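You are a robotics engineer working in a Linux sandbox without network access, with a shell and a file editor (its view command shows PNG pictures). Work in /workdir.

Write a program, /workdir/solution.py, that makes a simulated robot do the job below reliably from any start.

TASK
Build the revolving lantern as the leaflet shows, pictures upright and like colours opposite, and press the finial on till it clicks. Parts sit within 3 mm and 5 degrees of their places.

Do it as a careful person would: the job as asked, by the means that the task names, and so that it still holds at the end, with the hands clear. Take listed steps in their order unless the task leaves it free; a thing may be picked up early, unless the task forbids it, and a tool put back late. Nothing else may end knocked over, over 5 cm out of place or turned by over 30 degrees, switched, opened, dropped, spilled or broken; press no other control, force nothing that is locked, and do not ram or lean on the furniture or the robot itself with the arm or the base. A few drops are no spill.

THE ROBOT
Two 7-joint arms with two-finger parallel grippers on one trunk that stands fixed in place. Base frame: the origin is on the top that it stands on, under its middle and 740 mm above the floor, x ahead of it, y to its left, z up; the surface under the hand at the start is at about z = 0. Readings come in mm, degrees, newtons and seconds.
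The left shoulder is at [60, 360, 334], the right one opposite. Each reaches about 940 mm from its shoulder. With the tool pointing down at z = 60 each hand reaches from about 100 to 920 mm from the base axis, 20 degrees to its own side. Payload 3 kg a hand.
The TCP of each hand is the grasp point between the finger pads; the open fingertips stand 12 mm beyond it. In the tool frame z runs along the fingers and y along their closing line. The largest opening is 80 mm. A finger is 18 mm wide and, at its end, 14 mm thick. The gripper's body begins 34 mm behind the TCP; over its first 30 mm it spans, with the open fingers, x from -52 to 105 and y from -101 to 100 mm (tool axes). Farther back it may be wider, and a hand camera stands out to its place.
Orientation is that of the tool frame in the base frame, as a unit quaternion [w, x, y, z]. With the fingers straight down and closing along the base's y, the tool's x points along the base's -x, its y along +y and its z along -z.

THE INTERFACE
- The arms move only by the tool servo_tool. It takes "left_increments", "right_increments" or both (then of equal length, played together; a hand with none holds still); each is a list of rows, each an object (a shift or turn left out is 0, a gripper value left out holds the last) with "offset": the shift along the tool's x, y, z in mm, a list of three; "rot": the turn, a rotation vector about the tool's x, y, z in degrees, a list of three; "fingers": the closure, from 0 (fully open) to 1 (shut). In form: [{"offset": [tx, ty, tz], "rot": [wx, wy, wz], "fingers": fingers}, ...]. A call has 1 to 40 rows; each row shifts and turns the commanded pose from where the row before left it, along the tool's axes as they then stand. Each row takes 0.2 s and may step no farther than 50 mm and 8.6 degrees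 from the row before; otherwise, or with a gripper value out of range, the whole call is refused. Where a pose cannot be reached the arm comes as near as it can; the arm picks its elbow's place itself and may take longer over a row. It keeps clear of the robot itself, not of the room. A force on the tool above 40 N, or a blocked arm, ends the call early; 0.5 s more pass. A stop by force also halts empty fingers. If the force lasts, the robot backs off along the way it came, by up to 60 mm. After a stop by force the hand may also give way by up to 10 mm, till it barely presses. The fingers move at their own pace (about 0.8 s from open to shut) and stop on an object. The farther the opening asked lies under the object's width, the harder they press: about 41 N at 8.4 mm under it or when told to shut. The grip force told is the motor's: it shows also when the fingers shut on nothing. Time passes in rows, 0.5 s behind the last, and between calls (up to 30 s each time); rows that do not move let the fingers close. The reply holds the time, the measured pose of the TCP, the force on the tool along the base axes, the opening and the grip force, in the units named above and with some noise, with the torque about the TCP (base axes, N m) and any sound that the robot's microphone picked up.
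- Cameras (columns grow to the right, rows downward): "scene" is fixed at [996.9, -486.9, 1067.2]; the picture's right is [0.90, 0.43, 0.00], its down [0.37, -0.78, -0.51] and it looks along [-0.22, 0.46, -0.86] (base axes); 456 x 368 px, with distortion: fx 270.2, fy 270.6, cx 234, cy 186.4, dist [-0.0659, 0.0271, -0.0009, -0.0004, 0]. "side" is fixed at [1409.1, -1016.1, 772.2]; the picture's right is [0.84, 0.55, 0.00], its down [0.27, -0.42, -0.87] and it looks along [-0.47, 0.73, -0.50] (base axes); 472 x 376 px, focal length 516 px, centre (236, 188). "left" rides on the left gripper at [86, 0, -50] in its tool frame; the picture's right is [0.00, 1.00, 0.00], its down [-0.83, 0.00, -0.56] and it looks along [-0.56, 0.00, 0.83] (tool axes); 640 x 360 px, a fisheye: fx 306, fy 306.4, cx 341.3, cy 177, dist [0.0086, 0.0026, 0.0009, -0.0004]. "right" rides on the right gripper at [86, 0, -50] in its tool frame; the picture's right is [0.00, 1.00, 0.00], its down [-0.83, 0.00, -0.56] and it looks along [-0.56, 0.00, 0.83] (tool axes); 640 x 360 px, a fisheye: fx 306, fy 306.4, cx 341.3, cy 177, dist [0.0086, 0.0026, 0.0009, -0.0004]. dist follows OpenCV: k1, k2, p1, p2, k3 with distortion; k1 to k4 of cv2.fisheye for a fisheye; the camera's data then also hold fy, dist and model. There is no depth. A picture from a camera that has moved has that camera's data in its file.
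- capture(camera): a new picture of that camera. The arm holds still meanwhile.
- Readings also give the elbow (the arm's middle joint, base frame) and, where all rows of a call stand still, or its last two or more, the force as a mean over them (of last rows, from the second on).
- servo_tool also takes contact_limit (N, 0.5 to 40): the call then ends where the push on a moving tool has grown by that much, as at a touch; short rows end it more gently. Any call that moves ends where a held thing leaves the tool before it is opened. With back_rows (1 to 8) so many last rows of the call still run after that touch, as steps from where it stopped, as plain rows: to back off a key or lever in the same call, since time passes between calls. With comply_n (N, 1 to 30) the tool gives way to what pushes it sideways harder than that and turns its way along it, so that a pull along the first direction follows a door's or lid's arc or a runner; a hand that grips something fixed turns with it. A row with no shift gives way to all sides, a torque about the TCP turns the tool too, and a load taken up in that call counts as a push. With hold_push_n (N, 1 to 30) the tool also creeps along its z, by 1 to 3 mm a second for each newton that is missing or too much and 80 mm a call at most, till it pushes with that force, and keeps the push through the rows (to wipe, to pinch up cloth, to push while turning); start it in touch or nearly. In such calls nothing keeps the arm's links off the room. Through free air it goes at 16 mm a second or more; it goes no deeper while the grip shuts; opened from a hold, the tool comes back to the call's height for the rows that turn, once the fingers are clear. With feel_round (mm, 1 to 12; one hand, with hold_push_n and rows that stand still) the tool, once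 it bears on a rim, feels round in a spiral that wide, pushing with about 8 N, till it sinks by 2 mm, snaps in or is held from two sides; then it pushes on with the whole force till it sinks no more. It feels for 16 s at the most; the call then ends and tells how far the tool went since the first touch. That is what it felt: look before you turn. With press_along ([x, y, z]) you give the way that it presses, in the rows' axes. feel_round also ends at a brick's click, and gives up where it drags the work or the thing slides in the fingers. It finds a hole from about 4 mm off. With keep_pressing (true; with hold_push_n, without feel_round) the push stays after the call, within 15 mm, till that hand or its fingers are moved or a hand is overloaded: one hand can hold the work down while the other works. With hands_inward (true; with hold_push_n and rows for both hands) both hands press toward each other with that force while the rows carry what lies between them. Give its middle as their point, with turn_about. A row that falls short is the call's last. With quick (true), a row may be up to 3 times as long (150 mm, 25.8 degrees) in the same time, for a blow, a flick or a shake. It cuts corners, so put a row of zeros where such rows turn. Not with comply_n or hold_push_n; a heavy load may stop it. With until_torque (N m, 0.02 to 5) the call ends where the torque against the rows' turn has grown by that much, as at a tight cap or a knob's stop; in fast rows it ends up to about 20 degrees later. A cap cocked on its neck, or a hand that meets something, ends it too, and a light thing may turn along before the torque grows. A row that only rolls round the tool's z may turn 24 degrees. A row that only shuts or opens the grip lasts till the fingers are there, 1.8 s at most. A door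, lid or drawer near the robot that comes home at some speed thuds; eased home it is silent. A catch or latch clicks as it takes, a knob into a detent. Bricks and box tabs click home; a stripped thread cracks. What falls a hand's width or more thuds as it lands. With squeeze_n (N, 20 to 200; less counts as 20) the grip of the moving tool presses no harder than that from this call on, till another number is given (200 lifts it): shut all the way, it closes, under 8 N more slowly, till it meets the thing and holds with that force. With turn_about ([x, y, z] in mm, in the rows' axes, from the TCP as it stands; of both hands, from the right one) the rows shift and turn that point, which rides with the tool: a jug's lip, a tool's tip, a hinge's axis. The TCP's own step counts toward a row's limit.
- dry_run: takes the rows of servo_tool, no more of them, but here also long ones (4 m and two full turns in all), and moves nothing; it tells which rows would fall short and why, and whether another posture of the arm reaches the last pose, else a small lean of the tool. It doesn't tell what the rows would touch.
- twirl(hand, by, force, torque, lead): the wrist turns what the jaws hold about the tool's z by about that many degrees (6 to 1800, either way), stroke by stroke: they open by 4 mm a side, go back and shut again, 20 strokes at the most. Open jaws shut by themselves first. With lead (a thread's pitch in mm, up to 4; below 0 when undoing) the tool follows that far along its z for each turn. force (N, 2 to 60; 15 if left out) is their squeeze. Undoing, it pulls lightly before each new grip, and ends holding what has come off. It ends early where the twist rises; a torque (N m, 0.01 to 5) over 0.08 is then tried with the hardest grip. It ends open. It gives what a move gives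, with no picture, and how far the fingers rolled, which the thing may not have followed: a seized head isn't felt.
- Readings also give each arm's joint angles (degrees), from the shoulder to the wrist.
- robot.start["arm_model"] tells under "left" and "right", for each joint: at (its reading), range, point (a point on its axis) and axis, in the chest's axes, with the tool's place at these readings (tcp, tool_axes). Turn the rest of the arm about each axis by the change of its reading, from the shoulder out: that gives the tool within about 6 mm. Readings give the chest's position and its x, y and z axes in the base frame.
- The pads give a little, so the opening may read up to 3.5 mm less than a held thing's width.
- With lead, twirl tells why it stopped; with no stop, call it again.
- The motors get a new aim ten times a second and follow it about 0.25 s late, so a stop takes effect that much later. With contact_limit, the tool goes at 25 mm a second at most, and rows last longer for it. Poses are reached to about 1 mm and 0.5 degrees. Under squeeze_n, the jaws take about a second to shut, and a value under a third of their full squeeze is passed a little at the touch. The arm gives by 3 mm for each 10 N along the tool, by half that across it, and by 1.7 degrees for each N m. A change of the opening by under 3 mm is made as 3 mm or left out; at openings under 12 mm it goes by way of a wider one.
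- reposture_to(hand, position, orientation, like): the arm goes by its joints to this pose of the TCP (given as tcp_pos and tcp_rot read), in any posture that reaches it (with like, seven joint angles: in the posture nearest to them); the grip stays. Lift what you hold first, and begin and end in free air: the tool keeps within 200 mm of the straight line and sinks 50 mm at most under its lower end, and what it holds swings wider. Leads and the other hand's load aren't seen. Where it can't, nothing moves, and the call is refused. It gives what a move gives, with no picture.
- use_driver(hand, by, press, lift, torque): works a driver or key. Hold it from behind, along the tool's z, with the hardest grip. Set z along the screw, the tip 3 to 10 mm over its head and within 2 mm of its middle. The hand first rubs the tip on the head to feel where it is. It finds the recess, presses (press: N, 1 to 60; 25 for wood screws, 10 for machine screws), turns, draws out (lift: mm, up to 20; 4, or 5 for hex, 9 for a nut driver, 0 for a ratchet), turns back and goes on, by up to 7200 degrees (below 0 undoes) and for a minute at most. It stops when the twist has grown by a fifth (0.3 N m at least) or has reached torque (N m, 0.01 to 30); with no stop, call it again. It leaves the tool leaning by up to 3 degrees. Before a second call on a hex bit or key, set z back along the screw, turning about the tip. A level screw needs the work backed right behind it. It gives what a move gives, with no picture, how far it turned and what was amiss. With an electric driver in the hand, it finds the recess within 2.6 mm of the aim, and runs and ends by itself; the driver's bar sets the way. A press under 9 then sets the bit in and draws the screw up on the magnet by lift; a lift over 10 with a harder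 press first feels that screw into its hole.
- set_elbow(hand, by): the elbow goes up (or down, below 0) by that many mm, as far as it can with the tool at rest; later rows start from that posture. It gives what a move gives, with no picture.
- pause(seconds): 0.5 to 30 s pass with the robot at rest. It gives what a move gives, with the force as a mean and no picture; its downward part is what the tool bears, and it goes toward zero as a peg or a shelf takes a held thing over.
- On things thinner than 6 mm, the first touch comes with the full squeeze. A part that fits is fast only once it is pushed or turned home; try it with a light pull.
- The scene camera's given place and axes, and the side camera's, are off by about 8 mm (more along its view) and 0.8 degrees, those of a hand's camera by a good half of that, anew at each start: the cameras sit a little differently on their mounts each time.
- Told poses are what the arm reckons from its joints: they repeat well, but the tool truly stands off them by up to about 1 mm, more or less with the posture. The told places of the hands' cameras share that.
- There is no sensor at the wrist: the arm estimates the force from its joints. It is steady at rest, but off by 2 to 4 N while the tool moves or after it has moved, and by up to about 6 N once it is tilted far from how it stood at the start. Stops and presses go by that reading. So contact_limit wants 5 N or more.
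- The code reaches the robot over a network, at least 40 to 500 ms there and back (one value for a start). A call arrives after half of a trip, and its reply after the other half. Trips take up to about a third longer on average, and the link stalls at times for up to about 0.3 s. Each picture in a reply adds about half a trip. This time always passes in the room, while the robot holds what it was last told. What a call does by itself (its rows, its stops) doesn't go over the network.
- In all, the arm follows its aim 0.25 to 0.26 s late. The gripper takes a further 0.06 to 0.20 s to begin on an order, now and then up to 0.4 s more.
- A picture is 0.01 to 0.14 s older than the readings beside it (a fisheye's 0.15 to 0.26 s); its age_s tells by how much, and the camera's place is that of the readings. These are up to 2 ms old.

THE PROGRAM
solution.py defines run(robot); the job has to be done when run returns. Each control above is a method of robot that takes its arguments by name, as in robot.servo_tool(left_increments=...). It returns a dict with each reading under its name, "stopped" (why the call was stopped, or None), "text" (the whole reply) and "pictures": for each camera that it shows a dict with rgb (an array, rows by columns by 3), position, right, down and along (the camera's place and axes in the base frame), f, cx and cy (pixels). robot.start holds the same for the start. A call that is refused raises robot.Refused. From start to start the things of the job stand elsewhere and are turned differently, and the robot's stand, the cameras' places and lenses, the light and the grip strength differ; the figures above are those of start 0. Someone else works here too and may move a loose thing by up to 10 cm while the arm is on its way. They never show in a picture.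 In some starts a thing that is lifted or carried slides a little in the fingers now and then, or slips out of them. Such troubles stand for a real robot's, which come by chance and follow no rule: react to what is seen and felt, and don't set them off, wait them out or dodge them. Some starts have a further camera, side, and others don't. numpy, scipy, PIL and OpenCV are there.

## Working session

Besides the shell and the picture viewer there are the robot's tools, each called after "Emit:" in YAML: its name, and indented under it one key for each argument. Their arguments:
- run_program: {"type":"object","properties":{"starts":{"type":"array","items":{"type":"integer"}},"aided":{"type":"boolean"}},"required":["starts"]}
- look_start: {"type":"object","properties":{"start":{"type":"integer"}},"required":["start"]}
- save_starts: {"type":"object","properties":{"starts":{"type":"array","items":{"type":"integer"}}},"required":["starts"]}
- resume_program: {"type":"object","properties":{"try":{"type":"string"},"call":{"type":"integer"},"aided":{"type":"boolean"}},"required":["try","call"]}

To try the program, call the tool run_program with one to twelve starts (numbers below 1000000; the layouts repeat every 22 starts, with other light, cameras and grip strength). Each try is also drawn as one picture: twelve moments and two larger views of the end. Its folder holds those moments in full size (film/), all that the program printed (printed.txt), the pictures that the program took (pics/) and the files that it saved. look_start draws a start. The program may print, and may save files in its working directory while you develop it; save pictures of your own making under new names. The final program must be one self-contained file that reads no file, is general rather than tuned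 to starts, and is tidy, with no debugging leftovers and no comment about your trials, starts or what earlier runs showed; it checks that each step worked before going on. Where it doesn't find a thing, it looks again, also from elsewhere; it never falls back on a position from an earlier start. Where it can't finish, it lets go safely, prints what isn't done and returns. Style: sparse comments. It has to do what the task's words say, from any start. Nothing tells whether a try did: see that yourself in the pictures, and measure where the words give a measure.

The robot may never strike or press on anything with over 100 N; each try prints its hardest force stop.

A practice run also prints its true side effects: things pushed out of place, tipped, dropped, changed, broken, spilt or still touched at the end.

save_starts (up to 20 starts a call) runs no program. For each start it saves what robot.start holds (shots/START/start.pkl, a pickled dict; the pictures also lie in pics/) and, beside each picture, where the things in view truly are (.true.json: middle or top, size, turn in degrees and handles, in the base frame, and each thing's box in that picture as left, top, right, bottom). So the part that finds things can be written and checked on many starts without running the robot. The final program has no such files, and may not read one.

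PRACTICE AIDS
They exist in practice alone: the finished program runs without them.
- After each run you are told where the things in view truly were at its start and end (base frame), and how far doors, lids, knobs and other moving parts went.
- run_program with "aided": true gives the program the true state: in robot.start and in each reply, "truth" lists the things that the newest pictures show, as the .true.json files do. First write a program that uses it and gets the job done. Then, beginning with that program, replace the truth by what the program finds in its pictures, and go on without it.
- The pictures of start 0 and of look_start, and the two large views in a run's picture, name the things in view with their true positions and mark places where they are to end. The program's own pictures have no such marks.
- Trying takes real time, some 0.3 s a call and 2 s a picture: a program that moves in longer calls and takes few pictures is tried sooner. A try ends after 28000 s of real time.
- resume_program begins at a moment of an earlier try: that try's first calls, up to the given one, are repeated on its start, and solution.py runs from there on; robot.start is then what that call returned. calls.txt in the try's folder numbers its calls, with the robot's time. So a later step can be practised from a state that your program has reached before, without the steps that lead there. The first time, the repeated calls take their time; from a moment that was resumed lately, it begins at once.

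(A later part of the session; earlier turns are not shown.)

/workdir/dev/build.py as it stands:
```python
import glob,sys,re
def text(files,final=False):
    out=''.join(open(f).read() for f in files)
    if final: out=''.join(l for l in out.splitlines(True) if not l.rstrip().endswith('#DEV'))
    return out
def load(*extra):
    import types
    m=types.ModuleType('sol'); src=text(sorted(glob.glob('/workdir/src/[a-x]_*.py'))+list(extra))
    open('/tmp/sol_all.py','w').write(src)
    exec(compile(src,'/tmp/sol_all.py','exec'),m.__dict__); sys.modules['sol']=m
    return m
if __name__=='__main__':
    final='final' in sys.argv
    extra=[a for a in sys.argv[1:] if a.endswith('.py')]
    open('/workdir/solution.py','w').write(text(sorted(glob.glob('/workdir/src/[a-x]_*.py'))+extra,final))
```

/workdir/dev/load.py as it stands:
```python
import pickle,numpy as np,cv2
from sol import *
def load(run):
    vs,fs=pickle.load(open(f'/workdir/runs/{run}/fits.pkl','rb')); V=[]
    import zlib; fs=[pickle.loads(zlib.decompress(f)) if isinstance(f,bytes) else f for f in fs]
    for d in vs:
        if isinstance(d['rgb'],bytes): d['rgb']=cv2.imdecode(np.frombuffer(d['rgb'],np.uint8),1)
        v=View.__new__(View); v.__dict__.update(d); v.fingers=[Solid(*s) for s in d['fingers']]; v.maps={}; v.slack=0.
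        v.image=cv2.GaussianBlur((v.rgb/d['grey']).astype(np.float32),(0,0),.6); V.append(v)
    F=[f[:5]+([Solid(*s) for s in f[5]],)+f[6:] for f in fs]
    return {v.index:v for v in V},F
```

```bash
cd /workdir; cat src/j_build.py
```

```text
# ---------------------------------------------------------------- how each part is handled

def grips(tips, tilts, along=(0,), aside=(0,)):
    """Grips from above that bring the fingertips down to the given height."""
    return np.array([tool_pose((x, y, tips + 12 * np.cos(np.radians(t)) + 9 * abs(np.sin(np.radians(t)))), 0, t)
                     for t, x, y in grid(tilts, along, aside)])


def turns(count):
    return np.array([pose(yaw=a) for a in np.arange(count) * 360 / count])


def lying_grip(yaw, tilt):
    """A grip on the lying finial from any side."""
    middle = pose(6.6 * abs(np.sin(np.radians(yaw))), yaw=yaw)
    back = (1.5 + 9 * abs(np.sin(np.radians(tilt))) - 9.5) / np.cos(np.radians(tilt)) + 12
    return inv(FINIAL_REST) @ middle @ tool_pose((0, 0, 9.5), 0, tilt) @ pose(z=-back)


# turns: how often a grip repeats around the part; width: between the pads; opening: on the way to it;
# entry: length of the way into its seat; support: what it is built on; seats: its places there.
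Handling = namedtuple('Handling', 'grips turns width opening entry support seats')
ROUND = 24
HANDLING = {
    'light': Handling(grips(6.5, range(-50, 51, 10)), ROUND, 40, 56, 4, 'base', [pose(z=18)]),
    'spindle': Handling(grips(58, range(-30, 31, 5)), ROUND, 6, 26, 12, 'light', [pose(z=6)]),
    'drum': Handling(grips(57, range(-40, 41, 10)), ROUND, 14, 34, 54, 'light', [pose(z=33)]),
    'post': Handling(grips(98, range(-50, 51, 5)), 4, 16, 30, 11, 'base', [pose(x, y, 7) for x, y in CORNERS]),
    'panel': Handling(grips(88, range(-30, 31, 5), (-25, 0, 25)), 2, 4, 15, 121, 'base', turns(4) @ pose(0, 53, 18)),
    'frame': Handling(grips(1.5, range(-30, 31, 10), aside=(-53.15, 53.15)), 4, 33.5, 52, 11, 'base', [pose(z=128)]),
    'roof': Handling(grips(37, range(-50, 51, 10)), 4, 26, 46, 8, 'frame', [pose(z=4)]),
    'finial': Handling(np.array([tool_pose((0, 0, 13), 0, s * t) @ pose(z=-6) for t in range(65, 86, 5)
                                 for s in (-1, 1)]), ROUND, 21, 42, 8, 'roof', [pose(z=53)]),
}
LYING_SIDES = np.vstack([grid(grid((0, 180), range(-30, 31, 15)).sum(1), range(-40, 41, 10)),
                         grid((90, 270), range(-30, 31, 10))])
LYING_GRIPS = np.array([lying_grip(*side) for side in LYING_SIDES])
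HOVER = 60.
MEETING = np.array([500., 0., 480.])
# Where to try next if a part stands on the rim of its seat.
PECKS = np.vstack([[(0, 0), (0, 0)], circle(1.3, 4)[[0, 2, 1, 3]], circle(2.3, 8)[[1, 5, 3, 7, 0, 4, 2, 6]]])

# Tool poses whose camera looks at the origin from all sides, and the boxes by which a hand hides things.
LOOKOUTS = np.array([pose(yaw=side) @ tool_pose(apply(pose(pitch=rise), (-far, 0, 0)), pan, 90 - rise, 180) @ inv(CAMERA)
                     for side, rise, far, pan in grid(range(0, 360, 15), (20, 30, 40, 50), (270, 340, 420), (-30, 0, 30))])
PALM = [box(30, 101, -115, -34), box(35, 22, -95, -42, 75)]

Grasp = namedtuple('Grasp', 'hand name grip start')


def level(T):
    return pose(*T[:3, 3], yaw_of(T))


def swung(tool, point):
    """The tool turned about the wrist till it is at a point close by."""
    shift = point - tool[:3, 3]
    return moved(tool, shift) @ twist(np.r_[0, 0, 0, np.degrees(np.cross(UP, shift @ tool[:3, :3])) / TOOL_LENGTH])


def facing(seat, T, count):
    """The seat turned about its axis as near to T as the part's symmetry allows."""
    yaw = yaw_of(inv(seat) @ T)
    return seat @ pose(yaw=yaw if count == ROUND else np.round(yaw * count / 360) * 360 / count)


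def refit(views, shape, T, others, pivot, tight, wide, rises=(0,)):
    """A pose near T or, if that fits clearly better, one farther off, higher or lower; and its share."""
    near = fit(views, shape, T, tight, others, pivot, (5, 3, 2))
    reaches = (14, 7, 4, 2) if len(rises) == 1 else (7, 4, 2)
    far = max((fit(views, shape, moved(T, rise * UP), wide, others, pivot, reaches) for rise in rises), key=lambda f: f[1])
    return far if far[1] > near[1] + .11 * (tight != wide) else near


# ---------------------------------------------------------------- picking and placing

class Hands(Body):
    def call(self, control, **arguments):
        stopped = super().call(control, **arguments)
        for hand, load in self.loads.items():
            if load and self.gap(hand) < .55 * HANDLING[kind_of(load.name)].width:
                self.scene.poses[load.name], self.loads[hand] = self.held(hand), None
                raise Missing(load.name, 'slipped out of the fingers')
        return stopped

    def locate(self, hand, name):
        """Measures a part from close by, with the stand that it is in."""
        scene, view = self.scene, self.look(hand)
        whole, before = scene.carriers.get(name, name), scene.poses[name]
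        T, share = scene.pinpoint(whole, [view], scene.poses[whole])
        if share < .35:
            raise Missing(whole)
        scene.move(whole, T)
        if np.linalg.norm((scene.poses[name] - before)[:3, 3]) > 9:
            raise Failed(f'the {kind_of(name)} has been shifted')
        if whole != name:
            start = T @ SEATS[whole][name] if whole in SEATS else scene.poses[name]
            T, share = scene.pinpoint(name, [view], start)
            if share < .35 and kind_of(name) == 'panel':
                raise Missing(name)
            # Wood hardly shows against the wood of its stand.
            scene.move(name, T if share > .3 else start)

    def grasp(self, grasp):
        hand, name, grip, start = grasp
        h = HANDLING[kind_of(name)]
        self.fingers(hand, h.opening)
        self.approach(hand, start)
        self.locate(hand, name)
        T = self.scene.poses[name]
        goal, leaning = T @ grip, self.scene.carriers.get(name) == 'panel stand'
        if leaning:
            slot = self.scene.poses['panel stand'] @ SEATS['panel stand'][name]
            T = slot @ pose((inv(slot) @ T)[0, 3])
            goal = swung(T @ grip, goal[:3, 3])
        self.glide(hand, moved(goal, 28 * UP), 60)
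        self.glide(hand, goal, 25, contact_limit=8)
        if np.linalg.norm((self.tool(hand) - goal)[:3, 3]) > 2.5:
            if leaning:
                # A finger that has landed on a neighbour tips it aside.
                self.fingers(hand, h.opening + 14)
            raise Missing(name, 'could not be reached')
        if leaning:
            self.glide(hand, T @ grip, 20)
            self.scene.poses[name] = T
        self.fingers(hand, 0)
        if not .55 * h.width < self.gap(hand) < h.width + (12 if name == 'finial' else 3):
            raise Missing(name, 'was missed')

    def pick(self, grasp):
        hand, name = grasp.hand, grasp.name
        self.grasp(grasp)
        T, carrier = self.scene.poses.pop(name), self.scene.carriers.pop(name, None)
        in_hand = inv(self.tool(hand)) @ T
        in_hand[1, 3] = inv(grasp.grip)[1, 3]
        origin = level(inv(self.scene.poses[carrier]) @ T) if carrier else T
        self.loads[hand] = Load(name, in_hand, grasp.start, carrier, origin)
        self.nudge(hand, 25 * UP, 30)
        among_posts = np.linalg.norm((T - self.scene.poses['base'])[:2, 3]) < 80
        self.nudge(hand, max(HOVER - 25, HANDLING[kind_of(name)].entry * among_posts) * UP, 80)

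    def release(self, hand, T, carrier=None):
        """Lets go of the part, which then is at T, and rises."""
        name, self.loads[hand] = self.loads[hand].name, None
        self.scene.poses[name] = T
        if carrier:
            self.scene.carriers[name] = carrier
        self.fingers(hand, HANDLING[kind_of(name)].opening)
        self.nudge(hand, 45 * UP, 60)

    def ease_off(self, hand):
        """The spindle may spring out of the light as the jaws open, so the palm holds it down and leaves it slowly."""
        self.nudge(hand, -2.5 * UP, 50, gap=14)
        self.call('pause', seconds=1)
        self.nudge(hand, 7 * UP, 2)

    def set_down(self, hand, T):
        """Lowers the part from over T till it rests on the table."""
        goal = T @ inv(self.loads[hand].in_hand)
        self.glide(hand, moved(goal, 12 * UP), 50)
        self.glide(hand, moved(goal, -5 * UP), 12, contact_limit=5)
        self.release(hand, T)

    def post_witness(self, hand, seat):
        """Brings the other hand's camera to where it shows the held part and its seat from the side, if it can."""
        other, tool, kind = OTHER[hand], self.tool(hand), kind_of(self.loads[hand].name)
        now = self.joints(hand)[None]
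        seated = self.arms[hand].follow(now, moved(tool, (seat - self.held(hand))[:3, 3])[None], 6)
        busy = self.bulk(hand, np.vstack([now, seated[~np.isnan(seated[:, 0])]]), 25)
        middle = tool[:3, 3] * [1, 1, .5]
        tools = moved(LOOKOUTS, middle)
        tools = tools[(tools[:, 0, 3] > 450) & ((tools[:, 1, 3] - middle[1]) * self.arms[other].side < 0)]
        scores, starts = rate(self.arms[other], tools, [0 * UP], self.gap(other), self.obstacles() + busy, self.joints(other))
        screens = self.scene.solids() + placed(tool, PALM + finger_boxes(self.gap(hand)))
        targets = [cover(solids_of(kind, self.held(hand)))[:, :3], apply(pose(*seat[:2, 3], 20), np.c_[circle(70), [0] * 12])]
        for k in np.flatnonzero(scores):
            eye = (tools[k] @ CAMERA)[:3, 3]
            shown = [np.mean(cast(screens, eye, unit(p - eye)).min(0) > np.linalg.norm(p - eye, axis=1)) for p in targets]
            scores[k] *= np.prod(shown) * (.2 + abs(unit(middle - eye) @ tool[:3, 1])) * 300 / np.linalg.norm(middle - eye)
        for k in np.argsort(-scores)[:min(3, (scores > .05).sum())]:
            log('NOTE witness', round(scores[k], 2), (tools[k] @ CAMERA)[:3, 3] - middle)  #DEV
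            try:
                self.travel(other, starts[k])
                return [other]
            except NoWay:
                continue
        return []

    def watch(self, hands, support, but=(), first=False):
        """Pictures from the hands that agree on where the lantern or a stand is; this is measured anew."""
        scene, views = self.scene, [self.look(hand, past_load=False, settle=hand == hands[0]) for hand in hands]
        whole = scene.carriers.get(support, support)
        firm = [whole] + [n for n in scene.riders(whole) if kind_of(n) in ('post', 'frame') and n not in but]
        firm = ['roof'] if support == 'roof' else firm
        scene.move(whole, moved(scene.poses[whole], -first * scene.poses[whole][2, 3] * UP))
        start, wide = scene.poses[firm[0]], [6, 6, 1.5, .2, .2, 6]
        shape = [s for n in firm for s in placed(inv(start) @ scene.poses[n], LOOKS[kind_of(n)])]
        others, load = scene.solids(firm), self.loads[hands[0]]
        others += solids_of(load.name, self.held(hands[0])) if load else []
        for view in views[1:]:
            view.fingers, view.slack = view.fingers + views[0].fingers + placed(views[0].tool, PALM), .6
        found, share = refit(views, shape, start, others, start, wide if first else [.5, .5, .4, .1, .1, .3], wide)
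        if first and share < .3:
            raise Missing(whole)
        scene.move(whole, level(found) @ inv(start) @ scene.poses[whole])
        for view in views[1:]:
            view.slack = 0.
            seen, share = fit([view], shape, found, [1.5, 1.5, 1.5, .15, .15, .15], others, reaches=(5, 3, 2))
            if share > .3:
                view.pose = found @ inv(seen) @ view.pose
        return views

    def measure_load(self, hand, views):
        """The held part may have slid in the fingers."""
        load = self.loads[hand]
        T, _ = refit(views, LOOKS[kind_of(load.name)], self.held(hand), self.scene.solids(), self.tool(hand),
                     [.7, .4, .7, .15, .7, .15], [2.5, .4, 2.5, .15, 4, .15], range(-24, 13, 4))
        if np.abs(T - self.held(hand))[:3, 3].max() > 3: log('NOTE slid', (T - self.held(hand))[:3, 3].round(1))  #DEV
        self.loads[hand] = load._replace(in_hand=inv(self.tool(hand)) @ T)
        return solids_of(load.name, T)

    def sight(self, hands, support, first=False):
        """Measures what the held part goes on and, in the same pictures, the part itself."""
        scene, views = self.scene, self.watch(hands, support, first=first)
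        load = self.measure_load(hands[0], views)
        if first and support in ('light', 'frame'):
            scene.poses[support] = fit(views, SHAPES[support], scene.poses[support], [.7, .7, .3, 0, 0, .5],
                                       scene.solids([support]) + load, reaches=(4, 2))[0]

    def insert(self, hand, support, seat):
        """Brings the held part from over its seat down into it, lets go and checks it."""
        name, whole = self.loads[hand].name, self.scene.carriers.get(support, support)
        h, hands = HANDLING[kind_of(name)], [hand] + self.post_witness(hand, self.scene.poses[support] @ seat)

        def goal(rise, aside=(0, 0)):
            T = facing(level(self.scene.poses[support]) @ seat, self.held(hand), h.turns)
            return moved(T @ inv(self.loads[hand].in_hand), [*aside, rise])

        def short():
            return (self.tool(hand) - goal(0))[2, 3]

        def entered():
            return short() < .85 * h.entry - 1

        self.sight(hands, support, first=True)
        self.glide(hand, goal(h.entry + 9), 40)
        self.sight(hands, support)
        pushes, self.clicked = 0, False
        for attempt, aside in enumerate(PECKS):
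            aside = aside * (not entered())
            self.glide(hand, goal(min(short(), h.entry) + 3, aside), 15)
            # It is to bear lightly on its seat: a light part may bounce out if it is dropped the last bit.
            if self.glide(hand, goal(-2, aside), 15, contact_limit=7):
                self.nudge(hand, -1.5 * UP, 10)
            self.sight(hands, support)
            log('   SHORT', name, short(), (self.tool(hand) - goal(0))[:2, 3])  #DEV
            if entered() and name == 'finial':
                self.press(hand)
                pushes += 2
            elif entered() and 1.8 < short() < 12 and name != 'spindle':
                self.nudge(hand, -(short() + 8) * UP, 10, contact_limit=12)
                self.sight(hands, support)
                pushes += 1
                log('   PUSHED', name, short(), (self.tool(hand) - goal(0))[:2, 3])  #DEV
            strained = attempt < 2 and np.linalg.norm((self.tool(hand) - goal(0))[:2, 3]) > 2
            if self.clicked if name == 'finial' else short() < 2.4 and not strained:
                T = goal(0) @ self.loads[hand].in_hand
                if support == 'light' and name == 'spindle' and inv(self.loads[hand].in_hand)[2, 3] < 51:
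                    self.ease_off(hand)
                self.release(hand, T, whole)
                return self.check(hands, name, support)
            if pushes > 3:
                break
        raise Failed(f'the {kind_of(name)} does not go into its place')

    def press(self, hand):
        """Presses the held part down, harder and harder, till it clicks; then takes the load off."""
        depth = 0
        while not self.clicked and depth < 24:
            if self.nudge(hand, -3 * UP, 10, contact_limit=40):
                return
            depth += 3
            log('NOTE press', self.force(hand)[2], self.clicked)  #DEV
        self.nudge(hand, max(depth - 2, 0) * UP, 20)

    def put_back(self, hand):
        load = self.loads[hand]
        self.approach(hand, load.start)
        if load.carrier:
            self.insert(hand, load.carrier, load.origin)
        else:
            self.set_down(hand, load.origin)

    def check(self, hands, name, support):
        """Looks whether a part that was let go sits in its place; if it does not, it counts as loose again."""
        views = self.watch(hands, support, [name])
        seat = self.scene.poses[name]
        T, share = refit(views, LOOKS[kind_of(name)], seat, self.scene.solids([name]), seat,
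                         [1, 1, .5, .5, .5, 1], [4, 4, 1.5, 3, 3, 4], (1, 5, 9, 13))
        off = inv(seat) @ T
        log('   CHECK', round(share, 2), off[:3, 3], lean_of(off))  #DEV
        if share < .25:
            del self.scene.carriers[name]
            raise Missing(name, 'does not show in its place')
        if name != 'finial' and (max(np.hypot(*off[:2, 3]), off[2, 3]) > 3 or lean_of(off) > 5):
            self.scene.poses[name] = T
            del self.scene.carriers[name]
            raise Failed(f'the {kind_of(name)} does not sit right')

    def seek(self, name, hand):
        """Finds a thing anew: looks from where the hand is, then from the best points of the survey."""
        kind, scene, last = kind_of(name), self.scene, self.scene.poses[name][:3, 3]
        lost = [name] + scene.riders(name)

        def remoteness(lookout):
            eye = apply(inv(self.arms[lookout[0]].frames(lookout[1])[0, 7] @ CAMERA), last)
            return np.linalg.norm(eye)**3 / eye[2]**2

        views = [self.look(hand)]
        for hand, q in sorted([(h, self.posture(h, *v)) for h in HANDS for v in SURVEY], key=remoteness)[:6]:
            self.approach(hand, q)
            views.append(self.look(hand))
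            if len(views) < 3:
                continue
            fits = [(*scene.pinpoint(name, views, seat), carrier) for carrier, seat in self.vacancies(name)]
            T, share, carrier = max(fits, key=lambda f: f[1], default=(None, 0, None))
            if share > .45:
                scene.poses[name], scene.carriers[name] = T, carrier
                return
            if kind in PROBES:
                span = 50 * len(views)
                maps = Maps(views, scene.solids(lost), (max(last[0] - span, 440), min(last[0] + span, 960)),
                            (last[1] - span, last[1] + span))
                if scene.find(kind, views, maps) > FOUND:
                    scene.carriers.pop(name, None)
                    return
        raise Lost(f'the {kind} is nowhere to be seen')

    def vacancies(self, name):
        """The free places for a part in the lantern and in the stands, as (carrier, pose)."""
        kind, scene, places = kind_of(name), self.scene, []
        if kind in HANDLING and scene.carriers.get(HANDLING[kind].support, HANDLING[kind].support) == 'base':
            places += [('base', level(scene.poses[HANDLING[kind].support]) @ seat) for seat in HANDLING[kind].seats]
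        places += [(stand, scene.poses[stand] @ seats[name]) for stand, seats in SEATS.items() if name in seats]
        taken = [T for other, T in scene.poses.items() if kind_of(other) == kind and other != name]
        return [(c, T) for c, T in places if all(np.linalg.norm((T - other)[:3, 3]) > 20 for other in taken)]
```

```bash
cd /workdir; cat src/k_builder.py src/l_run.py
```

```text
# ---------------------------------------------------------------- choosing what to do

Reach = namedtuple('Reach', 'scores grips starts')
Plan = namedtuple('Plan', 'score grasp seat start hope')
GOOD = .1
STAND_PLAY = 41.


def merit(plans):
    return np.prod([plan.score + .01 * plan.hope for plan in plans])


def outlook(kind):
    """Upright grips on the middle are best; a camera that leans over the fingers sees less of what they hold."""
    lean, aside = HANDLING[kind].grips[:, 0, 2:].T
    sight = np.exp(-(lean / np.where(lean > 0, .6, 1.1))**2 - (aside / 50)**2)
    return .3 + .7 * sight / sight.max()


def slides(balls, shift, others, room):
    """Whether balls can be moved by shift while they keep that much room, or as much as they have now."""
    path = balls + np.linspace(0, 1, int(np.linalg.norm(shift) / 8) + 2)[:, None, None] * np.r_[shift, 0]
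    gaps = clearances(others, path, 20).min(1)
    return gaps.min() > min(room, gaps[0] - .5)


class Planner(Hands):
    def __init__(self, robot):
        super().__init__(robot)
        self.homes, self.yellow = {}, set()
        self.unlucky = []

    def parts(self, kind):
        return sorted(name for name in self.scene.poses if kind_of(name) == kind)

    def waiting(self, kind):
        return [name for name in self.parts(kind) if self.scene.carriers.get(name) != 'base']

    def finished(self, shift=0.):
        """The scene as it will be when only the finial is left, with the base shifted by so much."""
        scene = self.scene.copy()
        scene.move('base', moved(scene.poses['base'], shift))
        for kind, h in list(HANDLING.items())[:-1]:
            scene.poses.update(zip(self.parts(kind), level(scene.poses[h.support]) @ np.array(h.seats)))
        return scene

    def reach(self, hand, kind, poses, ways, solids, grips=None):
        """For a part at each pose and each grip: the score, the grip turned as is best, and the joints to start in."""
        h = HANDLING[kind]
        turned = turns(h.turns) @ h.grips[:, None] if grips is None else grips[:, None]
        tools = np.asarray(poses)[:, None, None] @ turned
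        shape = tools.shape[:3]
        ways = [np.broadcast_to(np.reshape(way, (-1, 1, 1, 3)), shape + (3,)).reshape(-1, 3) for way in ways]
        scores, starts = rate(self.arms[hand], tools.reshape(-1, 4, 4), ways, h.opening, solids, self.joints(hand))
        for side, q in self.unlucky:
            scores *= 1 - .7 * (side == hand) * np.exp(-dot(starts - q, starts - q) / .3)
        at = (*np.indices(shape[:2]), scores.reshape(shape).argmax(2))
        return Reach(scores.reshape(shape)[at], turned[at[1:]], starts.reshape(shape + (7,))[at])

    def seatings(self, kind, scene):
        h = HANDLING[kind]
        seats = level(scene.poses[h.support]) @ np.array(h.seats)
        return [self.reach(hand, kind, seats, [(h.entry + 30) * UP], self.obstacles(scene=scene)) for hand in HANDS]

    def plans(self, name, poses, scene, seatings, but=()):
        """The best plan for a part from each of the poses to each of its seats."""
        kind = kind_of(name)
        picks = [self.reach(hand, kind, poses, [HOVER * UP], self.obstacles([name, *but], scene)) for hand in HANDS]
        scores = np.stack([pick.scores[:, None] * place.scores for pick, place in zip(picks, seatings)], 2)
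        scores *= outlook(kind)

        def best(i, seat):
            a, k = np.unravel_index(scores[i, seat].argmax(), scores.shape[2:])
            grasp = Grasp(HANDS[a], name, picks[a].grips[i, k], picks[a].starts[i, k])
            # It counts for a little if one end at least is within reach of a hand.
            hope = (max(r.scores[i].max() for r in picks) + .1) * (max(r.scores[seat].max() for r in seatings) + .1)
            return Plan(scores[i, seat, a, k], grasp, seat, seatings[a].starts[seat, k], hope)

        return [[best(i, seat) for seat in range(scores.shape[1])] for i in range(len(poses))]

    def prospects(self, name, poses, scene):
        plans = self.plans(name, poses, scene, self.seatings(kind_of(name), scene))
        return np.array([row[0].score for row in plans])

    def assign(self, kind, scene, seatings, but=()):
        """Shares the free seats out among the waiting parts of a kind, with like colours opposite."""
        h, names = HANDLING[kind], self.waiting(kind)
        seats = (scene.poses[h.support] @ np.array(h.seats))[:, :3, 3]
        taken = {name: np.linalg.norm(seats - scene.poses[name][:3, 3], axis=1).argmin()
                 for name in self.parts(kind) if name not in names}
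        table = [self.plans(name, [scene.poses[name]], scene, seatings, but)[0] for name in names]
        orders = itertools.permutations(set(range(len(seats))) - set(taken.values()))
        if kind == 'panel':
            orders = [order for order in orders if len({(seat + (name in self.yellow)) % 2 for name, seat in
                                                        [*taken.items(), *zip(names, order)]}) == 1]
        return max(([row[seat] for row, seat in zip(table, order)] for order in orders), key=merit)

    def most_urgent(self, kind, plans):
        """The hardest of the good plans goes first, unless it gets easier once other parts are out of its way."""
        if max(plan.score for plan in plans) < GOOD:
            return max(plans, key=lambda plan: plan.score)
        alone = self.assign(kind, self.scene, self.seatings(kind, self.scene), self.waiting(kind))
        return min([(a.score**3 / plan.score**2, plan) for a, plan in zip(alone, plans) if plan.score >= GOOD],
                   key=lambda option: option[0])[1]

    def shifts(self, whole, kind):
        """What it would do for the parts of a kind to slide a stand or the base this way or that."""
        scene, movers = self.scene, [whole] + self.scene.riders(whole)
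        T, seatings = scene.poses[whole], self.seatings(kind, scene)
        empty = [stand for stand in SEATS if not scene.riders(stand)]
        balls = cover([s for name in movers for s in solids_of(name, scene.poses[name])])
        # A panel would slide along its slot.
        steps = grid([0], range(-80, 81, 8), [0]) if whole == 'panel stand' else grid(*[range(-72, 73, 18)] * 2, [0])
        for shift in steps @ T[:3, :3].T:
            if (np.linalg.norm((T - self.homes[whole])[:2, 3] + shift[:2]) < STAND_PLAY
                    and slides(balls, shift, scene.solids(movers + empty) + self.clutter, 4)):
                trial = scene.copy()
                trial.move(whole, moved(T, shift))
                plans = self.assign(kind, trial, self.seatings(kind, trial) if whole == 'base' else seatings)
                bump = 1 if slides(balls, shift, scene.solids(movers), 4) else .2
                yield merit(plans) * bump * np.exp(-np.linalg.norm(shift) / 100), whole, shift

    def handle(self, names, shift):
        """The best grasp on one of the parts by which to drag what they stand in, with its score."""
        scene, kind, best = self.scene, kind_of(names[0]), (0, None)
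        h, whole = HANDLING[kind], scene.carriers[names[0]]
        movers = [whole] + scene.riders(whole)
        middle = np.mean([scene.poses[name][:3, 3] for name in movers], 0)
        for hand, name, counter in itertools.product(HANDS, names, (1, 0) if kind == 'post' else (0,)):
            at, ways = [scene.poses[name]], [HOVER * UP, shift, shift + HOVER * UP]
            # A post is best turned as far as its hole allows, against the way that the whole would swing.
            swing = np.clip(np.cross(at[0][:3, 3] - middle, unit(shift))[2], -12, 12) * (kind == 'post')
            every = (pose(yaw=-swing * counter) @ turns(h.turns)[:, None] @ h.grips).reshape(-1, 4, 4)
            free = self.reach(hand, kind, at, ways[:1], self.obstacles([name]), every)
            pull = self.reach(hand, kind, at, ways, self.obstacles(movers), every)
            scores = np.minimum(free.scores, pull.scores)[0] * np.tile(outlook(kind), h.turns)
            scores /= 1 + (swing * (1 - counter) / 8)**2
            k = scores.argmax()
            if scores[k] > best[0]:
                best = scores[k], Grasp(hand, name, every[k], pull.starts[0, k])
        return best

    def holds_on_finial(self, poses, scene):
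        """For each hand, the ways to take the lying finial from any side; held by its ends it may squirt out."""
        across = .15 + .85 * np.cos(np.radians(LYING_SIDES[:, 0]))**2
        found = [self.reach(hand, 'finial', poses, [HOVER * UP], self.obstacles(['finial'], scene), LYING_GRIPS)
                 for hand in HANDS]
        return [(reach, reach.scores * across) for reach in found]

    def finial_in_reach(self, poses, scene):
        return np.max([scores.max(1) for _, scores in self.holds_on_finial(poses, scene)], 0)

    def strokes(self, name, worth):
        """Pushes that take a part to a better place: what each is worth, where the post starts, and its way."""
        T, others, found = self.scene.poses[name], self.scene.solids([name]) + self.clutter, []
        balls = cover(solids_of(name, T))
        middle = balls[0, :3] if name == 'finial' else T[:3, 3]
        for heading in range(0, 360, 15):
            along = pose(yaw=heading)[:3, 0]
            back = ((middle - balls[:, :3]) @ along + balls[:, 3]).max() + 13
            start = pose(*(middle - back * along)[:2], 2.5, heading)
            post = cover(solids_of('post', start))
            for length in (20, 35, 55, 80, 110):
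                shift, way = length * along, (length + 5) * along
                if not (middle[0] + shift[0] < max(middle[0], 880) and clearances(others, post).min() > 4
                        and slides(balls, shift, others, 8) and slides(post, way, others, 4)):
                    break
                found.append((moved(T, shift), np.exp(-length / 100), start, way))
        if not found:
            raise Failed(f'the {name} is hemmed in')
        ends, shortness, starts, ways = (np.array(x) for x in zip(*found))
        values = worth(ends)
        return values * (values > GOOD) * shortness, starts, ways

    def sweeps(self, hand, strokes):
        values, starts, ways = strokes
        reach = self.reach(hand, 'post', starts, [HOVER * UP, ways, ways + HOVER * UP], self.obstacles())
        return reach._replace(scores=reach.scores * values[:, None])


# ---------------------------------------------------------------- building

class Builder(Planner):
    def pull(self, grasp, shift):
        hand, whole = grasp.hand, self.scene.carriers[grasp.name]
        self.grasp(grasp)
        before = self.tool(hand)
        self.nudge(hand, shift, 20, contact_limit=10)
        self.scene.move(whole, moved(self.scene.poses[whole], (self.tool(hand) - before)[:3, 3] * [1, 1, 0]))
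        self.fingers(hand, HANDLING[kind_of(grasp.name)].opening)
        self.nudge(hand, HOVER * UP, 60)
        self.locate(hand, grasp.name)

    def drag(self, kind, plans):
        """Slides a stand or the base a little, by a part in it, so that more parts of the kind can be built in."""
        options = [option for whole in (kind + ' stand', 'base') for option in self.shifts(whole, kind)]
        for value, whole, shift in sorted(options, key=lambda option: -option[0]):
            if value < 2 * merit(plans):
                break
            names = [name for name in self.scene.riders(whole) if kind_of(name) == ('post' if whole == 'base' else kind)]
            score, grasp = self.handle(names, shift) if names else (0, None)
            if score > GOOD:
                log('DRAG', whole, grasp.name, grasp.hand, shift.round(), round(value, 3), round(merit(plans), 3), round(score, 2))  #DEV
                if whole == 'base' and self.bring_out_finial(shift):
                    return True
                self.pull(grasp, shift)
                if whole == 'base':
                    # A second grip sets the post square again.
                    self.pull(self.handle([grasp.name], 0 * UP)[1] or grasp, 0 * UP)
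                return True
        return False

    def rake(self, name, worth):
        """Pushes a low part that the hands cannot get at, with a post, to a place of more worth."""
        posts = [post for post in self.parts('post') if len(self.waiting('panel')) == 4]
        strokes, options = self.strokes(name, worth), [(0, None, None)]
        for hand in HANDS:
            sweeps = self.sweeps(hand, strokes).scores.max(0)
            for post in posts:
                pick = self.reach(hand, 'post', [self.scene.poses[post]], [HOVER * UP], self.obstacles([post]))
                scores = sweeps * pick.scores[0] * outlook('post')
                k = scores.argmax()
                options.append((scores[k], k, Grasp(hand, post, pick.grips[0, k], pick.starts[0, k])))
        score, k, grasp = max(options, key=lambda option: option[0])
        log('RAKE', name, score, grasp and grasp[:2], k)  #DEV
        if score < .01:
            return False
        hand = grasp.hand
        self.pick(grasp)
        for _ in range(4):
            sweeps = self.sweeps(hand, strokes)
            i = sweeps.scores[:, k].argmax()
            if not sweeps.scores[i, k]:
                break
            start = strokes[1][i] @ sweeps.grips[i, k]
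            log('STROKE', strokes[0][i], sweeps.scores[i, k], strokes[1][i][:3, 3], strokes[2][i])  #DEV
            self.approach(hand, sweeps.starts[i, k])
            self.glide(hand, start, 25, contact_limit=6)
            self.nudge(hand, strokes[2][i], 15, contact_limit=8)
            self.nudge(hand, -3 * unit(strokes[2][i]), 15)
            self.nudge(hand, HOVER * UP, 60)
            self.scene.move(name, moved(self.scene.poses[name], strokes[2][i] - 5 * unit(strokes[2][i])))
            self.seek(name, hand)
            if worth([self.scene.poses[name]])[0] > GOOD:
                break
            strokes = self.strokes(name, worth)
        self.put_back(hand)
        return True

    def regrip(self, hand):
        """Takes the spindle deeper, down to the palm, while the other hand holds it by its collar."""
        other, load, arm = OTHER[hand], self.loads[hand], self.arms[hand]
        tilt = np.degrees(np.arcsin(load.in_hand[0, 2]))
        self.fingers(other, 36)
        self.travel(hand, self.posture(hand, MEETING, -90, tilt, 0))
        self.travel(other, self.posture(other, MEETING - 140 * UP, 90, 95, 180))
        self.measure_load(hand, [self.look(hand, past_load=False)])
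        T = self.held(hand) @ pose(yaw=-yaw_of(self.held(hand)) - 90 * arm.side)
        self.glide(other, T @ tool_pose((0, 0, 17), 0, 95, 180), 25, contact_limit=8)
        self.fingers(other, 0)
        log('NOTE helper', self.gap(other), self.force(other), self.force(hand))  #DEV
        if 11 < self.gap(other) < 17:
            self.fingers(hand, 20)
            self.glide(hand, T @ tool_pose((0, 0, 56), 0), 25, contact_limit=8)
            self.nudge(hand, -18 * T[:3, 2], 5, contact_limit=5)
            self.fingers(hand, 0)
            log('NOTE deep', (inv(T) @ self.tool(hand))[:3, 3], self.force(other), self.force(hand))  #DEV
            self.loads[hand] = load._replace(in_hand=inv(self.tool(hand)) @ T)
        self.fingers(other, 36)
        self.nudge(other, -80 * UP, 60)
        self.park(other)
        seat, grip = level(self.scene.poses['light']) @ HANDLING['spindle'].seats[0], inv(self.loads[hand].in_hand)
        reach = self.reach(hand, 'spindle', [seat], [42 * UP], self.obstacles(), turns(ROUND) @ grip)
        log('NOTE onward', reach.scores.max().round(2))  #DEV
        if not reach.scores.any():
            raise Failed('the light is out of reach')
        return reach.starts[0, reach.scores.argmax()]

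    def carry_finial(self, finished):
        """Lays the finial down where and how it can be taken for the last step."""
        T = self.scene.poses['finial']
        taken = self.scene.solids(['finial']) + self.clutter + solids_of('frame', self.homes['frame'])
        spots = grid(range(550, 851, 30), range(-450, 451, 30), [10], [0])
        spots = spots[clearances(taken, spots) > 48]
        poses = np.array([pose(x, y) @ turn @ FINIAL_REST for x, y, _, _ in spots for turn in turns(ROUND)])
        values = self.prospects('finial', poses, finished).reshape(len(spots), ROUND)
        values = np.prod([np.roll(values, k, 1) for k in (-1, 0, 1)], 0).ravel()**(1 / 3)
        # Failing that, it goes where the other hand can take it over.
        shared = [self.reach(hand, 'finial', poses, [HOVER * UP], self.obstacles(['finial'], finished),
                             np.array([lying_grip(0, 0), lying_grip(180, 0)])).scores.max(1) for hand in HANDS]
        values = np.maximum(values, .3 * np.min(shared, 0) + .002)
        options = [(0, None, None, None)]
        for hand, (pick, scores) in zip(HANDS, self.holds_on_finial([T], self.scene)):
            ks = np.argsort(-scores[0])[:min(16, (scores > 0).sum())]
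            if len(ks):
                put = self.reach(hand, 'finial', poses, [HOVER * UP], self.obstacles(['finial']), LYING_GRIPS[ks])
                total = values[:, None] * put.scores * scores[0, ks]**2
                i, j = np.unravel_index(total.argmax(), total.shape)
                grasp = Grasp(hand, 'finial', LYING_GRIPS[ks[j]], pick.starts[0, ks[j]])
                options.append((total[i, j], grasp, poses[i], put.starts[i, j]))
                log('   carry option', hand, LYING_SIDES[ks[j]], scores[0, ks[j]], put.scores[i, j], values[i], poses[i][:2, 3], yaw_of(poses[i] @ inv(FINIAL_REST)))  #DEV
        score, grasp, spot, start = max(options, key=lambda option: option[0])
        if not score:
            return False
        self.pick(grasp)
        self.travel(grasp.hand, start)
        self.set_down(grasp.hand, spot)
        self.find_finial(grasp.hand)
        return True

    def find_finial(self, hand):
        """The finial may roll or turn as it is let go."""
        view, (x, y) = self.look(hand), self.scene.poses['finial'][:2, 3]
        maps = Maps([view], self.scene.solids(['finial']), (x - 70, x + 70), (y - 70, y + 70))
        if self.scene.find('finial', [view], maps) <= FOUND:
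            raise Missing('finial')

    def bring_out_finial(self, shift=0.):
        """Fetches the finial early if it would be hard to get at once the lantern stands."""
        def now_and_later():
            return [self.finial_in_reach([self.scene.poses['finial']], scene)[0]
                    for scene in (self.scene, self.finished(shift))]

        if max(now_and_later()) < 2.5 * GOOD:
            self.rake('finial', lambda poses: self.finial_in_reach(poses, self.scene) / 2.5)
        now, later = now_and_later()
        log('FINIAL', round(now, 2), round(later, 2))  #DEV
        return later < min(.6, .75 * now) and self.carry_finial(self.finished(shift))

    def make_room(self, kind, plans):
        if kind in ('post', 'panel'):
            return self.drag(kind, plans)
        if kind == 'finial':
            return self.carry_finial(self.scene)
        return kind in LOOSE and self.rake(kind, lambda poses: self.prospects(kind, poses, self.scene))

    def add(self, kind):
        """Builds in one part of that kind, after making room if need be."""
        for tries_left in (4, 3, 2, 1, 0):
            self.scene.straighten()
            plans = self.assign(kind, self.scene, self.seatings(kind, self.scene))
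            log('PLANS', [(p.grasp.name, p.grasp.hand[0], p.seat, round(float(p.score), 2)) for p in plans])  #DEV
            if min(p.score for p in plans) > (GOOD if kind == 'light' else 2.5 * GOOD) or not tries_left or not self.make_room(kind, plans):
                break
        plan = self.most_urgent(kind, plans)
        hand, h = plan.grasp.hand, HANDLING[kind]
        if not plan.score:
            raise Failed(f'the {kind} is out of reach')
        log('JOB', plan.grasp.name, hand, plan.seat, round(plan.score, 2), 'tilt', round(np.degrees(np.arcsin(-inv(plan.grasp.grip)[0, 2]))))  #DEV
        self.pick(plan.grasp)
        self.travel(hand, self.regrip(hand) if kind == 'spindle' else plan.start)
        self.insert(hand, h.support, h.seats[plan.seat])

    def recover(self, trouble):
        """Frees the hands, and looks for what went missing."""
        low = min(HANDS, key=lambda hand: self.tool(hand)[2, 3])
        if not self.loads[low]:
            self.fingers(low, min(self.gap(low) + 12, 80))
        self.nudge(low, np.clip(260 - self.tool(low)[2, 3], 0, 50) * UP, 40)
        if isinstance(trouble, Missing):
            self.seek(trouble.name, low)
            self.homes[trouble.name] = self.scene.poses[trouble.name]
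        for hand in HANDS:
            if self.loads[hand]:
                self.put_back(hand)

    def persist(self, action, *arguments):
        trouble, self.unlucky = None, []
        for _ in range(6):
            try:
                if trouble:
                    self.recover(trouble)
                if action == self.add and not self.waiting(*arguments):
                    return
                return action(*arguments)
            except Lost:
                raise
            except Failed as failure:
                log('TROUBLE', failure)  #DEV
                trouble = failure
                self.unlucky += self.aims.items()
        raise trouble

    def begin(self):
        views = self.get_bearings()
        self.homes = dict(self.scene.poses)
        self.yellow = set(sorted(self.parts('panel'), key=lambda panel: self.scene.yellowness(panel, views))[2:])

    def build(self):
        for kind in HANDLING:
            if kind != 'finial' and self.waiting(kind):
                self.persist(self.bring_out_finial)
            while self.waiting(kind):
                self.persist(self.add, kind)
                checkpoint(self, f'{kind}{len(self.waiting(kind))}')  #DEV

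    def withdraw(self):
        """Sets down what the hands still hold, and takes them out of the way."""
        for hand in HANDS:
            for action in (self.put_back, self.lower, self.park):
                try:
                    if self.loads[hand] or action == self.park:
                        action(hand)
                except Failed as failure:
                    print(failure)

    def lower(self, hand):
        self.nudge(hand, -self.tool(hand)[2, 3] * UP, 25, contact_limit=6)
        self.release(hand, self.held(hand))


def run(robot):
    builder = Builder(robot)
    try:
        builder.begin()
        builder.build()
        print('The lantern is built.')
    except Failed as failure:
        left = [kind for kind in HANDLING if builder.waiting(kind) or not builder.parts(kind)]
        print(f'Not finished, since {failure}. Not built in: {", ".join(left)}.')
    finally:
        builder.withdraw()
```

```bash
cd /workdir; cat dev/mk.sh dev/ev.sh; cat dev/x3.py; python dev/build.py dev/hooks.py dev/x3.py; bash dev/mk.sh 11 15 2>&1 | tail -30
```

```text
#!/bin/bash
export OMP_NUM_THREADS=1 OPENBLAS_NUM_THREADS=1; cd /workdir/dev; a=(); b=(); i=0
for s in "$@"; do if (( i++ % 2 )); then b+=($s); else a+=($s); fi; done
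python mock.py ${a[@]} > /tmp/a.txt 2>&1 & sleep 2; python mock.py ${b[@]} > /tmp/b.txt 2>&1; wait; cat /tmp/a.txt /tmp/b.txt | sort -n -s
#!/bin/bash
# events of runs, compact
for r in "$@"; do echo "#### $r"; python - "$r" <<'PY'
import sys,re
out=[]
for i,l in enumerate(open(f'/workdir/runs/{sys.argv[1]}/log.txt'),1):
    w=l.split()
    if not w: continue
    if w[0]=='JOB': out.append(f'\n{i}:{w[1]} {w[2][0]}{w[3]} s{w[4]} t{w[6]}')
    elif w[0]=='SHORT': out.append(f'S{float(w[2]):.1f}')
    elif w[0]=='CHECK': out.append('C'+w[1]+re.sub(r'\s+',' ',l[l.index('['):l.index(']')+1]))
    elif w[0]=='NOTE' and w[1] in('witness','refused'): out.append(w[1][0]+w[2])
    elif w[0]=='PUSHED': out.append(f'P{float(w[2]):.1f}')
    elif w[0] in('TROUBLE','DRAG','RAKE','STROKE','Traceback','NOTE'): out.append(f'<{i}:'+' '.join(w)[:75]+'>')
    elif w[0]=='ROUTE' and w[2]!='25': out.append(f'[m{w[2]}/{w[3]}]')
    elif w[0]=='carry': out.append(f'<{i}:carry>')
    elif 'EXTRA' in l and 'stopped in' not in l: out.append(f'<{i}:'+l.split('EXTRA')[1].strip()[:60]+'>')
print(' '.join(out))
PY
done
_begin, _run = Builder.begin, run
def begin(self):
    if 'BLOB' in globals(): restore(self, BLOB)
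    else:
        _begin(self); checkpoint(self, 'survey')
        log('SCENE', {n: (T[:3, 3].round(1).tolist(), round(yaw_of(T), 1)) for n, T in self.scene.poses.items()}, self.yellow)
Builder.begin = begin
def run(robot):
    try: _run(robot)
    except Exception:
        log(traceback.format_exc()); print('EXC', traceback.format_exc()[-300:])
    dump()
11 ok (6, 'NOTE deep [ 0.  0.') 47s F.85/.66 <RAKE light 0.21> <STROKE 0.28 -6.47 -24.15 0. ]> w.41 lil-30:.39 [m25/4] w.6 F.85/.66 spl-15:.82 w.33 F.85/.67 drl-20:.7 w.45 F.85/.67 pol5:.96 [m12/4] w.46 pol-10:.88 w.66 pol0:.93 w.48 pol5:.96 w.44 F.83/.7 <DRAG panel stand panel#1 left [24. -0. -0.] 0.326 0.001 0.95> pal-5:.64 w.41 pal20:.74 w.34 pal0:.93 w.64 pal5:.9 w.49 F.83/.68 frr0:.89 w.24 F.69/.69 ror0:.97 w.33 <cr[-30.> <cl[90.> [m4/3] [m25/4] fir65:.84 w.37
15 ok (10, 'ROUTE left 25 3') 47s F.73/.44 <cr[-15.> <cl[270.> lil-20:.16 w.44 F.98/.98 spr25:.84 w.26 F.98/.98 drl30:.76 w1.06 F.98/.98 <DRAG post stand post#0 left [36. 1. 0.] 0.539 0.0 0.9> pol5:.94 [m12/3] w.56 pol0:.96 w.44 por35:.77 w.59 pol5:.94 w.43 F.93/.91 pal-10:.38 [m25/4] w.46 pal25:.67 [m25/4] w.51 pal10:.8 w.25 pal0:.96 w.44 F.95/.95 frr0:.91 w.25 F.97/.97 ror10:.93 w.32 fir65:.76 w.3
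```

```bash
cd /workdir; cat dev/hooks.py; cat dev/t56.py; cat dev/t57.py
```

```text
import pickle, time, traceback, base64, zlib
np.set_printoptions(precision=2, suppress=True, linewidth=200)
VIEWS, FITS, NCALL, LAST = [], [], [0], [0]
def log(*a): print(*a, file=open('log.txt', 'a'))
def v6(T): return np.r_[T[:3, 3], rotvec(T[:3, :3])]
_call = Body.call
KNOWN = set()
def call(self, control, **kw):
    r = _call(self, control, **kw); NCALL[0] += 1; LAST[0] = NCALL[0]
    h = kw.get('hand') or ('left' if 'left_increments' in kw else 'right' if 'right_increments' in kw else getattr(self, 'lasthand', 'right'))
    self.lasthand = h
    o = {k: v for k, v in kw.items() if k not in ('hand', 'position', 'orientation', 'like', 'left_increments', 'right_increments', 'seconds')}
    extra = {k: v for k, v in self.state.items() if not k.startswith(('left_', 'right_', 'chest')) and 'joints allow' not in k and not k.startswith('stopped') and k not in ('time_s', 'text', 'stopped', 'pictures', 'truth', 'stops so far')}
    log(f"  [{NCALL[0]} {self.state['time_s']}] {control[:5]} {h[0]} {o or ''} p{self.tool(h)[:3,3]} F{self.force(h)} M{np.array(self.state[h+'_moment'])} g{self.gap(h)} {(r or '')[:75]} {('EXTRA ' + str(extra)) if extra else ''}")
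    if 'like' in kw and np.abs(np.array(kw['like']) - self.state[h + '_joint angles']).max() > 6: log('NOTE posture', (np.array(kw['like']) - self.state[h + '_joint angles']).round())
    print(NCALL[0], self.state['text'], file=open('text.txt', 'a'))
    return r
Body.call = call
_look = Body.look
def look(self, hand, *a, **k):
    v = _look(self, hand, *a, **k); NCALL[0] += 1; v.index = len(VIEWS); VIEWS.append(v)
    for i in range(12, len(VIEWS) - 8):
        if not isinstance(VIEWS[i], dict): VIEWS[i] = slim(VIEWS[i])
    log(f'  view {v.index} {hand}'); return v
Body.look = look
_fit = fit
def fit(views, shape, T, spread, others, pivot=None, *a, **k):
    kind = ([n for n, s in [*SHAPES.items(), *LOOKS.items()] if s is shape] + ['lantern'])[0]
    X, share = _fit(views, shape, T, spread, others, pivot, *a, **k)
    if len(views) < 10 and all(hasattr(v, 'index') for v in views) and (kind != 'leaflet'):
        P = T if pivot is None else pivot
        FITS.append(zlib.compress(pickle.dumps(([v.index for v in views], kind, T, X, share, [tuple(s) for s in others], spread, pivot, [tuple(s) for s in shape])), 1))
        log(f'  fit {len(FITS)-1} {kind} v{[v.index for v in views]} share {share:.2f} d{v6(inv(P) @ X @ inv(T) @ P)} at {X[:3,3]} yaw {yaw_of(X):.1f} lean {lean_of(X):.1f}')
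    return X, share
def checkpoint(self, tag):
    d = {k: v for k, v in self.__dict__.items() if k not in ('robot', 'state', 'arms', 'scene')}
    d['loads'] = {h: l and tuple(l) for h, l in self.loads.items()}; d['clutter'] = [tuple(c) for c in self.clutter]
    pickle.dump((d, self.scene.__dict__, LAST[0]), open(f'cp_{tag}.pkl', 'wb')); log(f'== {tag} call {LAST[0]} t {self.state["time_s"]}')
def restore(self, blob):
    d, sc, NCALL[0] = pickle.loads(zlib.decompress(base64.b64decode(blob)))
    self.__dict__.update(d); self.scene.__dict__.update(sc); self.loads = {h: l and Load(*l) for h, l in d['loads'].items()}
    self.clutter = [Solid(*c) for c in self.clutter]
def slim(v):
    d = dict({k: x for k, x in v.__dict__.items() if k not in ('maps', 'image', 'fingers')}, fingers=[tuple(s) for s in v.fingers], grey=np.median((v.rgb / (v.image + 1e-6)).reshape(-1, 3)[::7], 0))
    d['rgb'] = cv2.imencode('.png', d['rgb'])[1].tobytes(); return d
def dump():
    vs = [v if isinstance(v, dict) else slim(v) for v in VIEWS]
    import resource; log('RSS', resource.getrusage(0).ru_maxrss // 1000, 'cpu', round(time.process_time()))
    fs = FITS
    pickle.dump((vs, fs), open('fits.pkl', 'wb'))
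import build,sys
build.load()
from load import *
from fv import draw
from meas import sheet
import time,glob
np.set_printoptions(precision=2,suppress=True,linewidth=200)
def cases(kinds):
    for r in sorted(glob.glob('/workdir/runs/05[678]_*')):
        D=[d for d in pickle.load(open(r+'/drops.pkl','rb')) if kind_of(d['name']) in kinds]
        if D: V,F=load(r.split('/')[-1])
        for d in D:
            sc=Scene(); sc.poses=dict(d['poses']); sc.carriers=dict(d['carriers'])
            yield r[-11:],d,sc,[V[i] for i in d['views']]
if __name__=='__main__':
  for r,d,sc,views in cases(sys.argv[1].split(',')):
    kind=kind_of(d['name']); last=d['last']; others=sc.solids(); c=middle_of(kind)
    print(r,d['name'],last.round(),[(t['centre'],t['tilt']) for t in d['truth']])
    for n in map(int,sys.argv[2:]):
        t=time.time()
        maps=Maps(views[:n],others+[Solid(*x) for x in d['clutter']],(max(last[0]-220,480),min(last[0]+220,960)),(last[1]-220,last[1]+220))
        res=[]
        for s,T in maps.find_fallen(kind,16):
            X,sh=fit(views[:n],LOOKS[kind],T,[4,4,4,5,5,5],others,T@pose(*c)); g=clearances(others+[TABLE],cover(solids_of(kind,X))).min(); res.append((s*sh*(g>-6),s,sh,X,g))
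        res.sort(key=lambda x:-x[0])
        def err(X): return min([np.linalg.norm(apply(X,c)-t['centre']) for t in d['truth']],default=999)
        far=[x for x in res if np.linalg.norm(apply(x[3]-res[0][3],c))>15][:1]
        print('   ',n,f'{time.time()-t:.0f}s',' | '.join(f'{v:.2f}={s:.2f}x{sh:.2f} err {err(X):.0f} lean {lean_of(X):.0f} g{g:.0f}' for v,s,sh,X,g in res[:2]+far),flush=True)
from t56 import *
class B(Hands):
    def __init__(s,sc): s.scene=sc
for r,d,sc,views in cases(sys.argv[1].split(',')):
    name=d['name']; sc.poses[name]=pose(*d['last']); kind=kind_of(name); c=middle_of(kind)
    out=[]
    for n in (3,5,7):
        fits=[(*sc.pinpoint(name,views[:n],seat),car) for car,seat in B(sc).vacancies(name)]
        if fits:
            T,sh,car=max(fits,key=lambda f:f[1]); out.append(f"{sh:.2f} {car} err {min(np.linalg.norm(apply(T,c)-t['centre']) for t in d['truth']):.0f}")
    print(r,name,' | '.join(out),flush=True)
```

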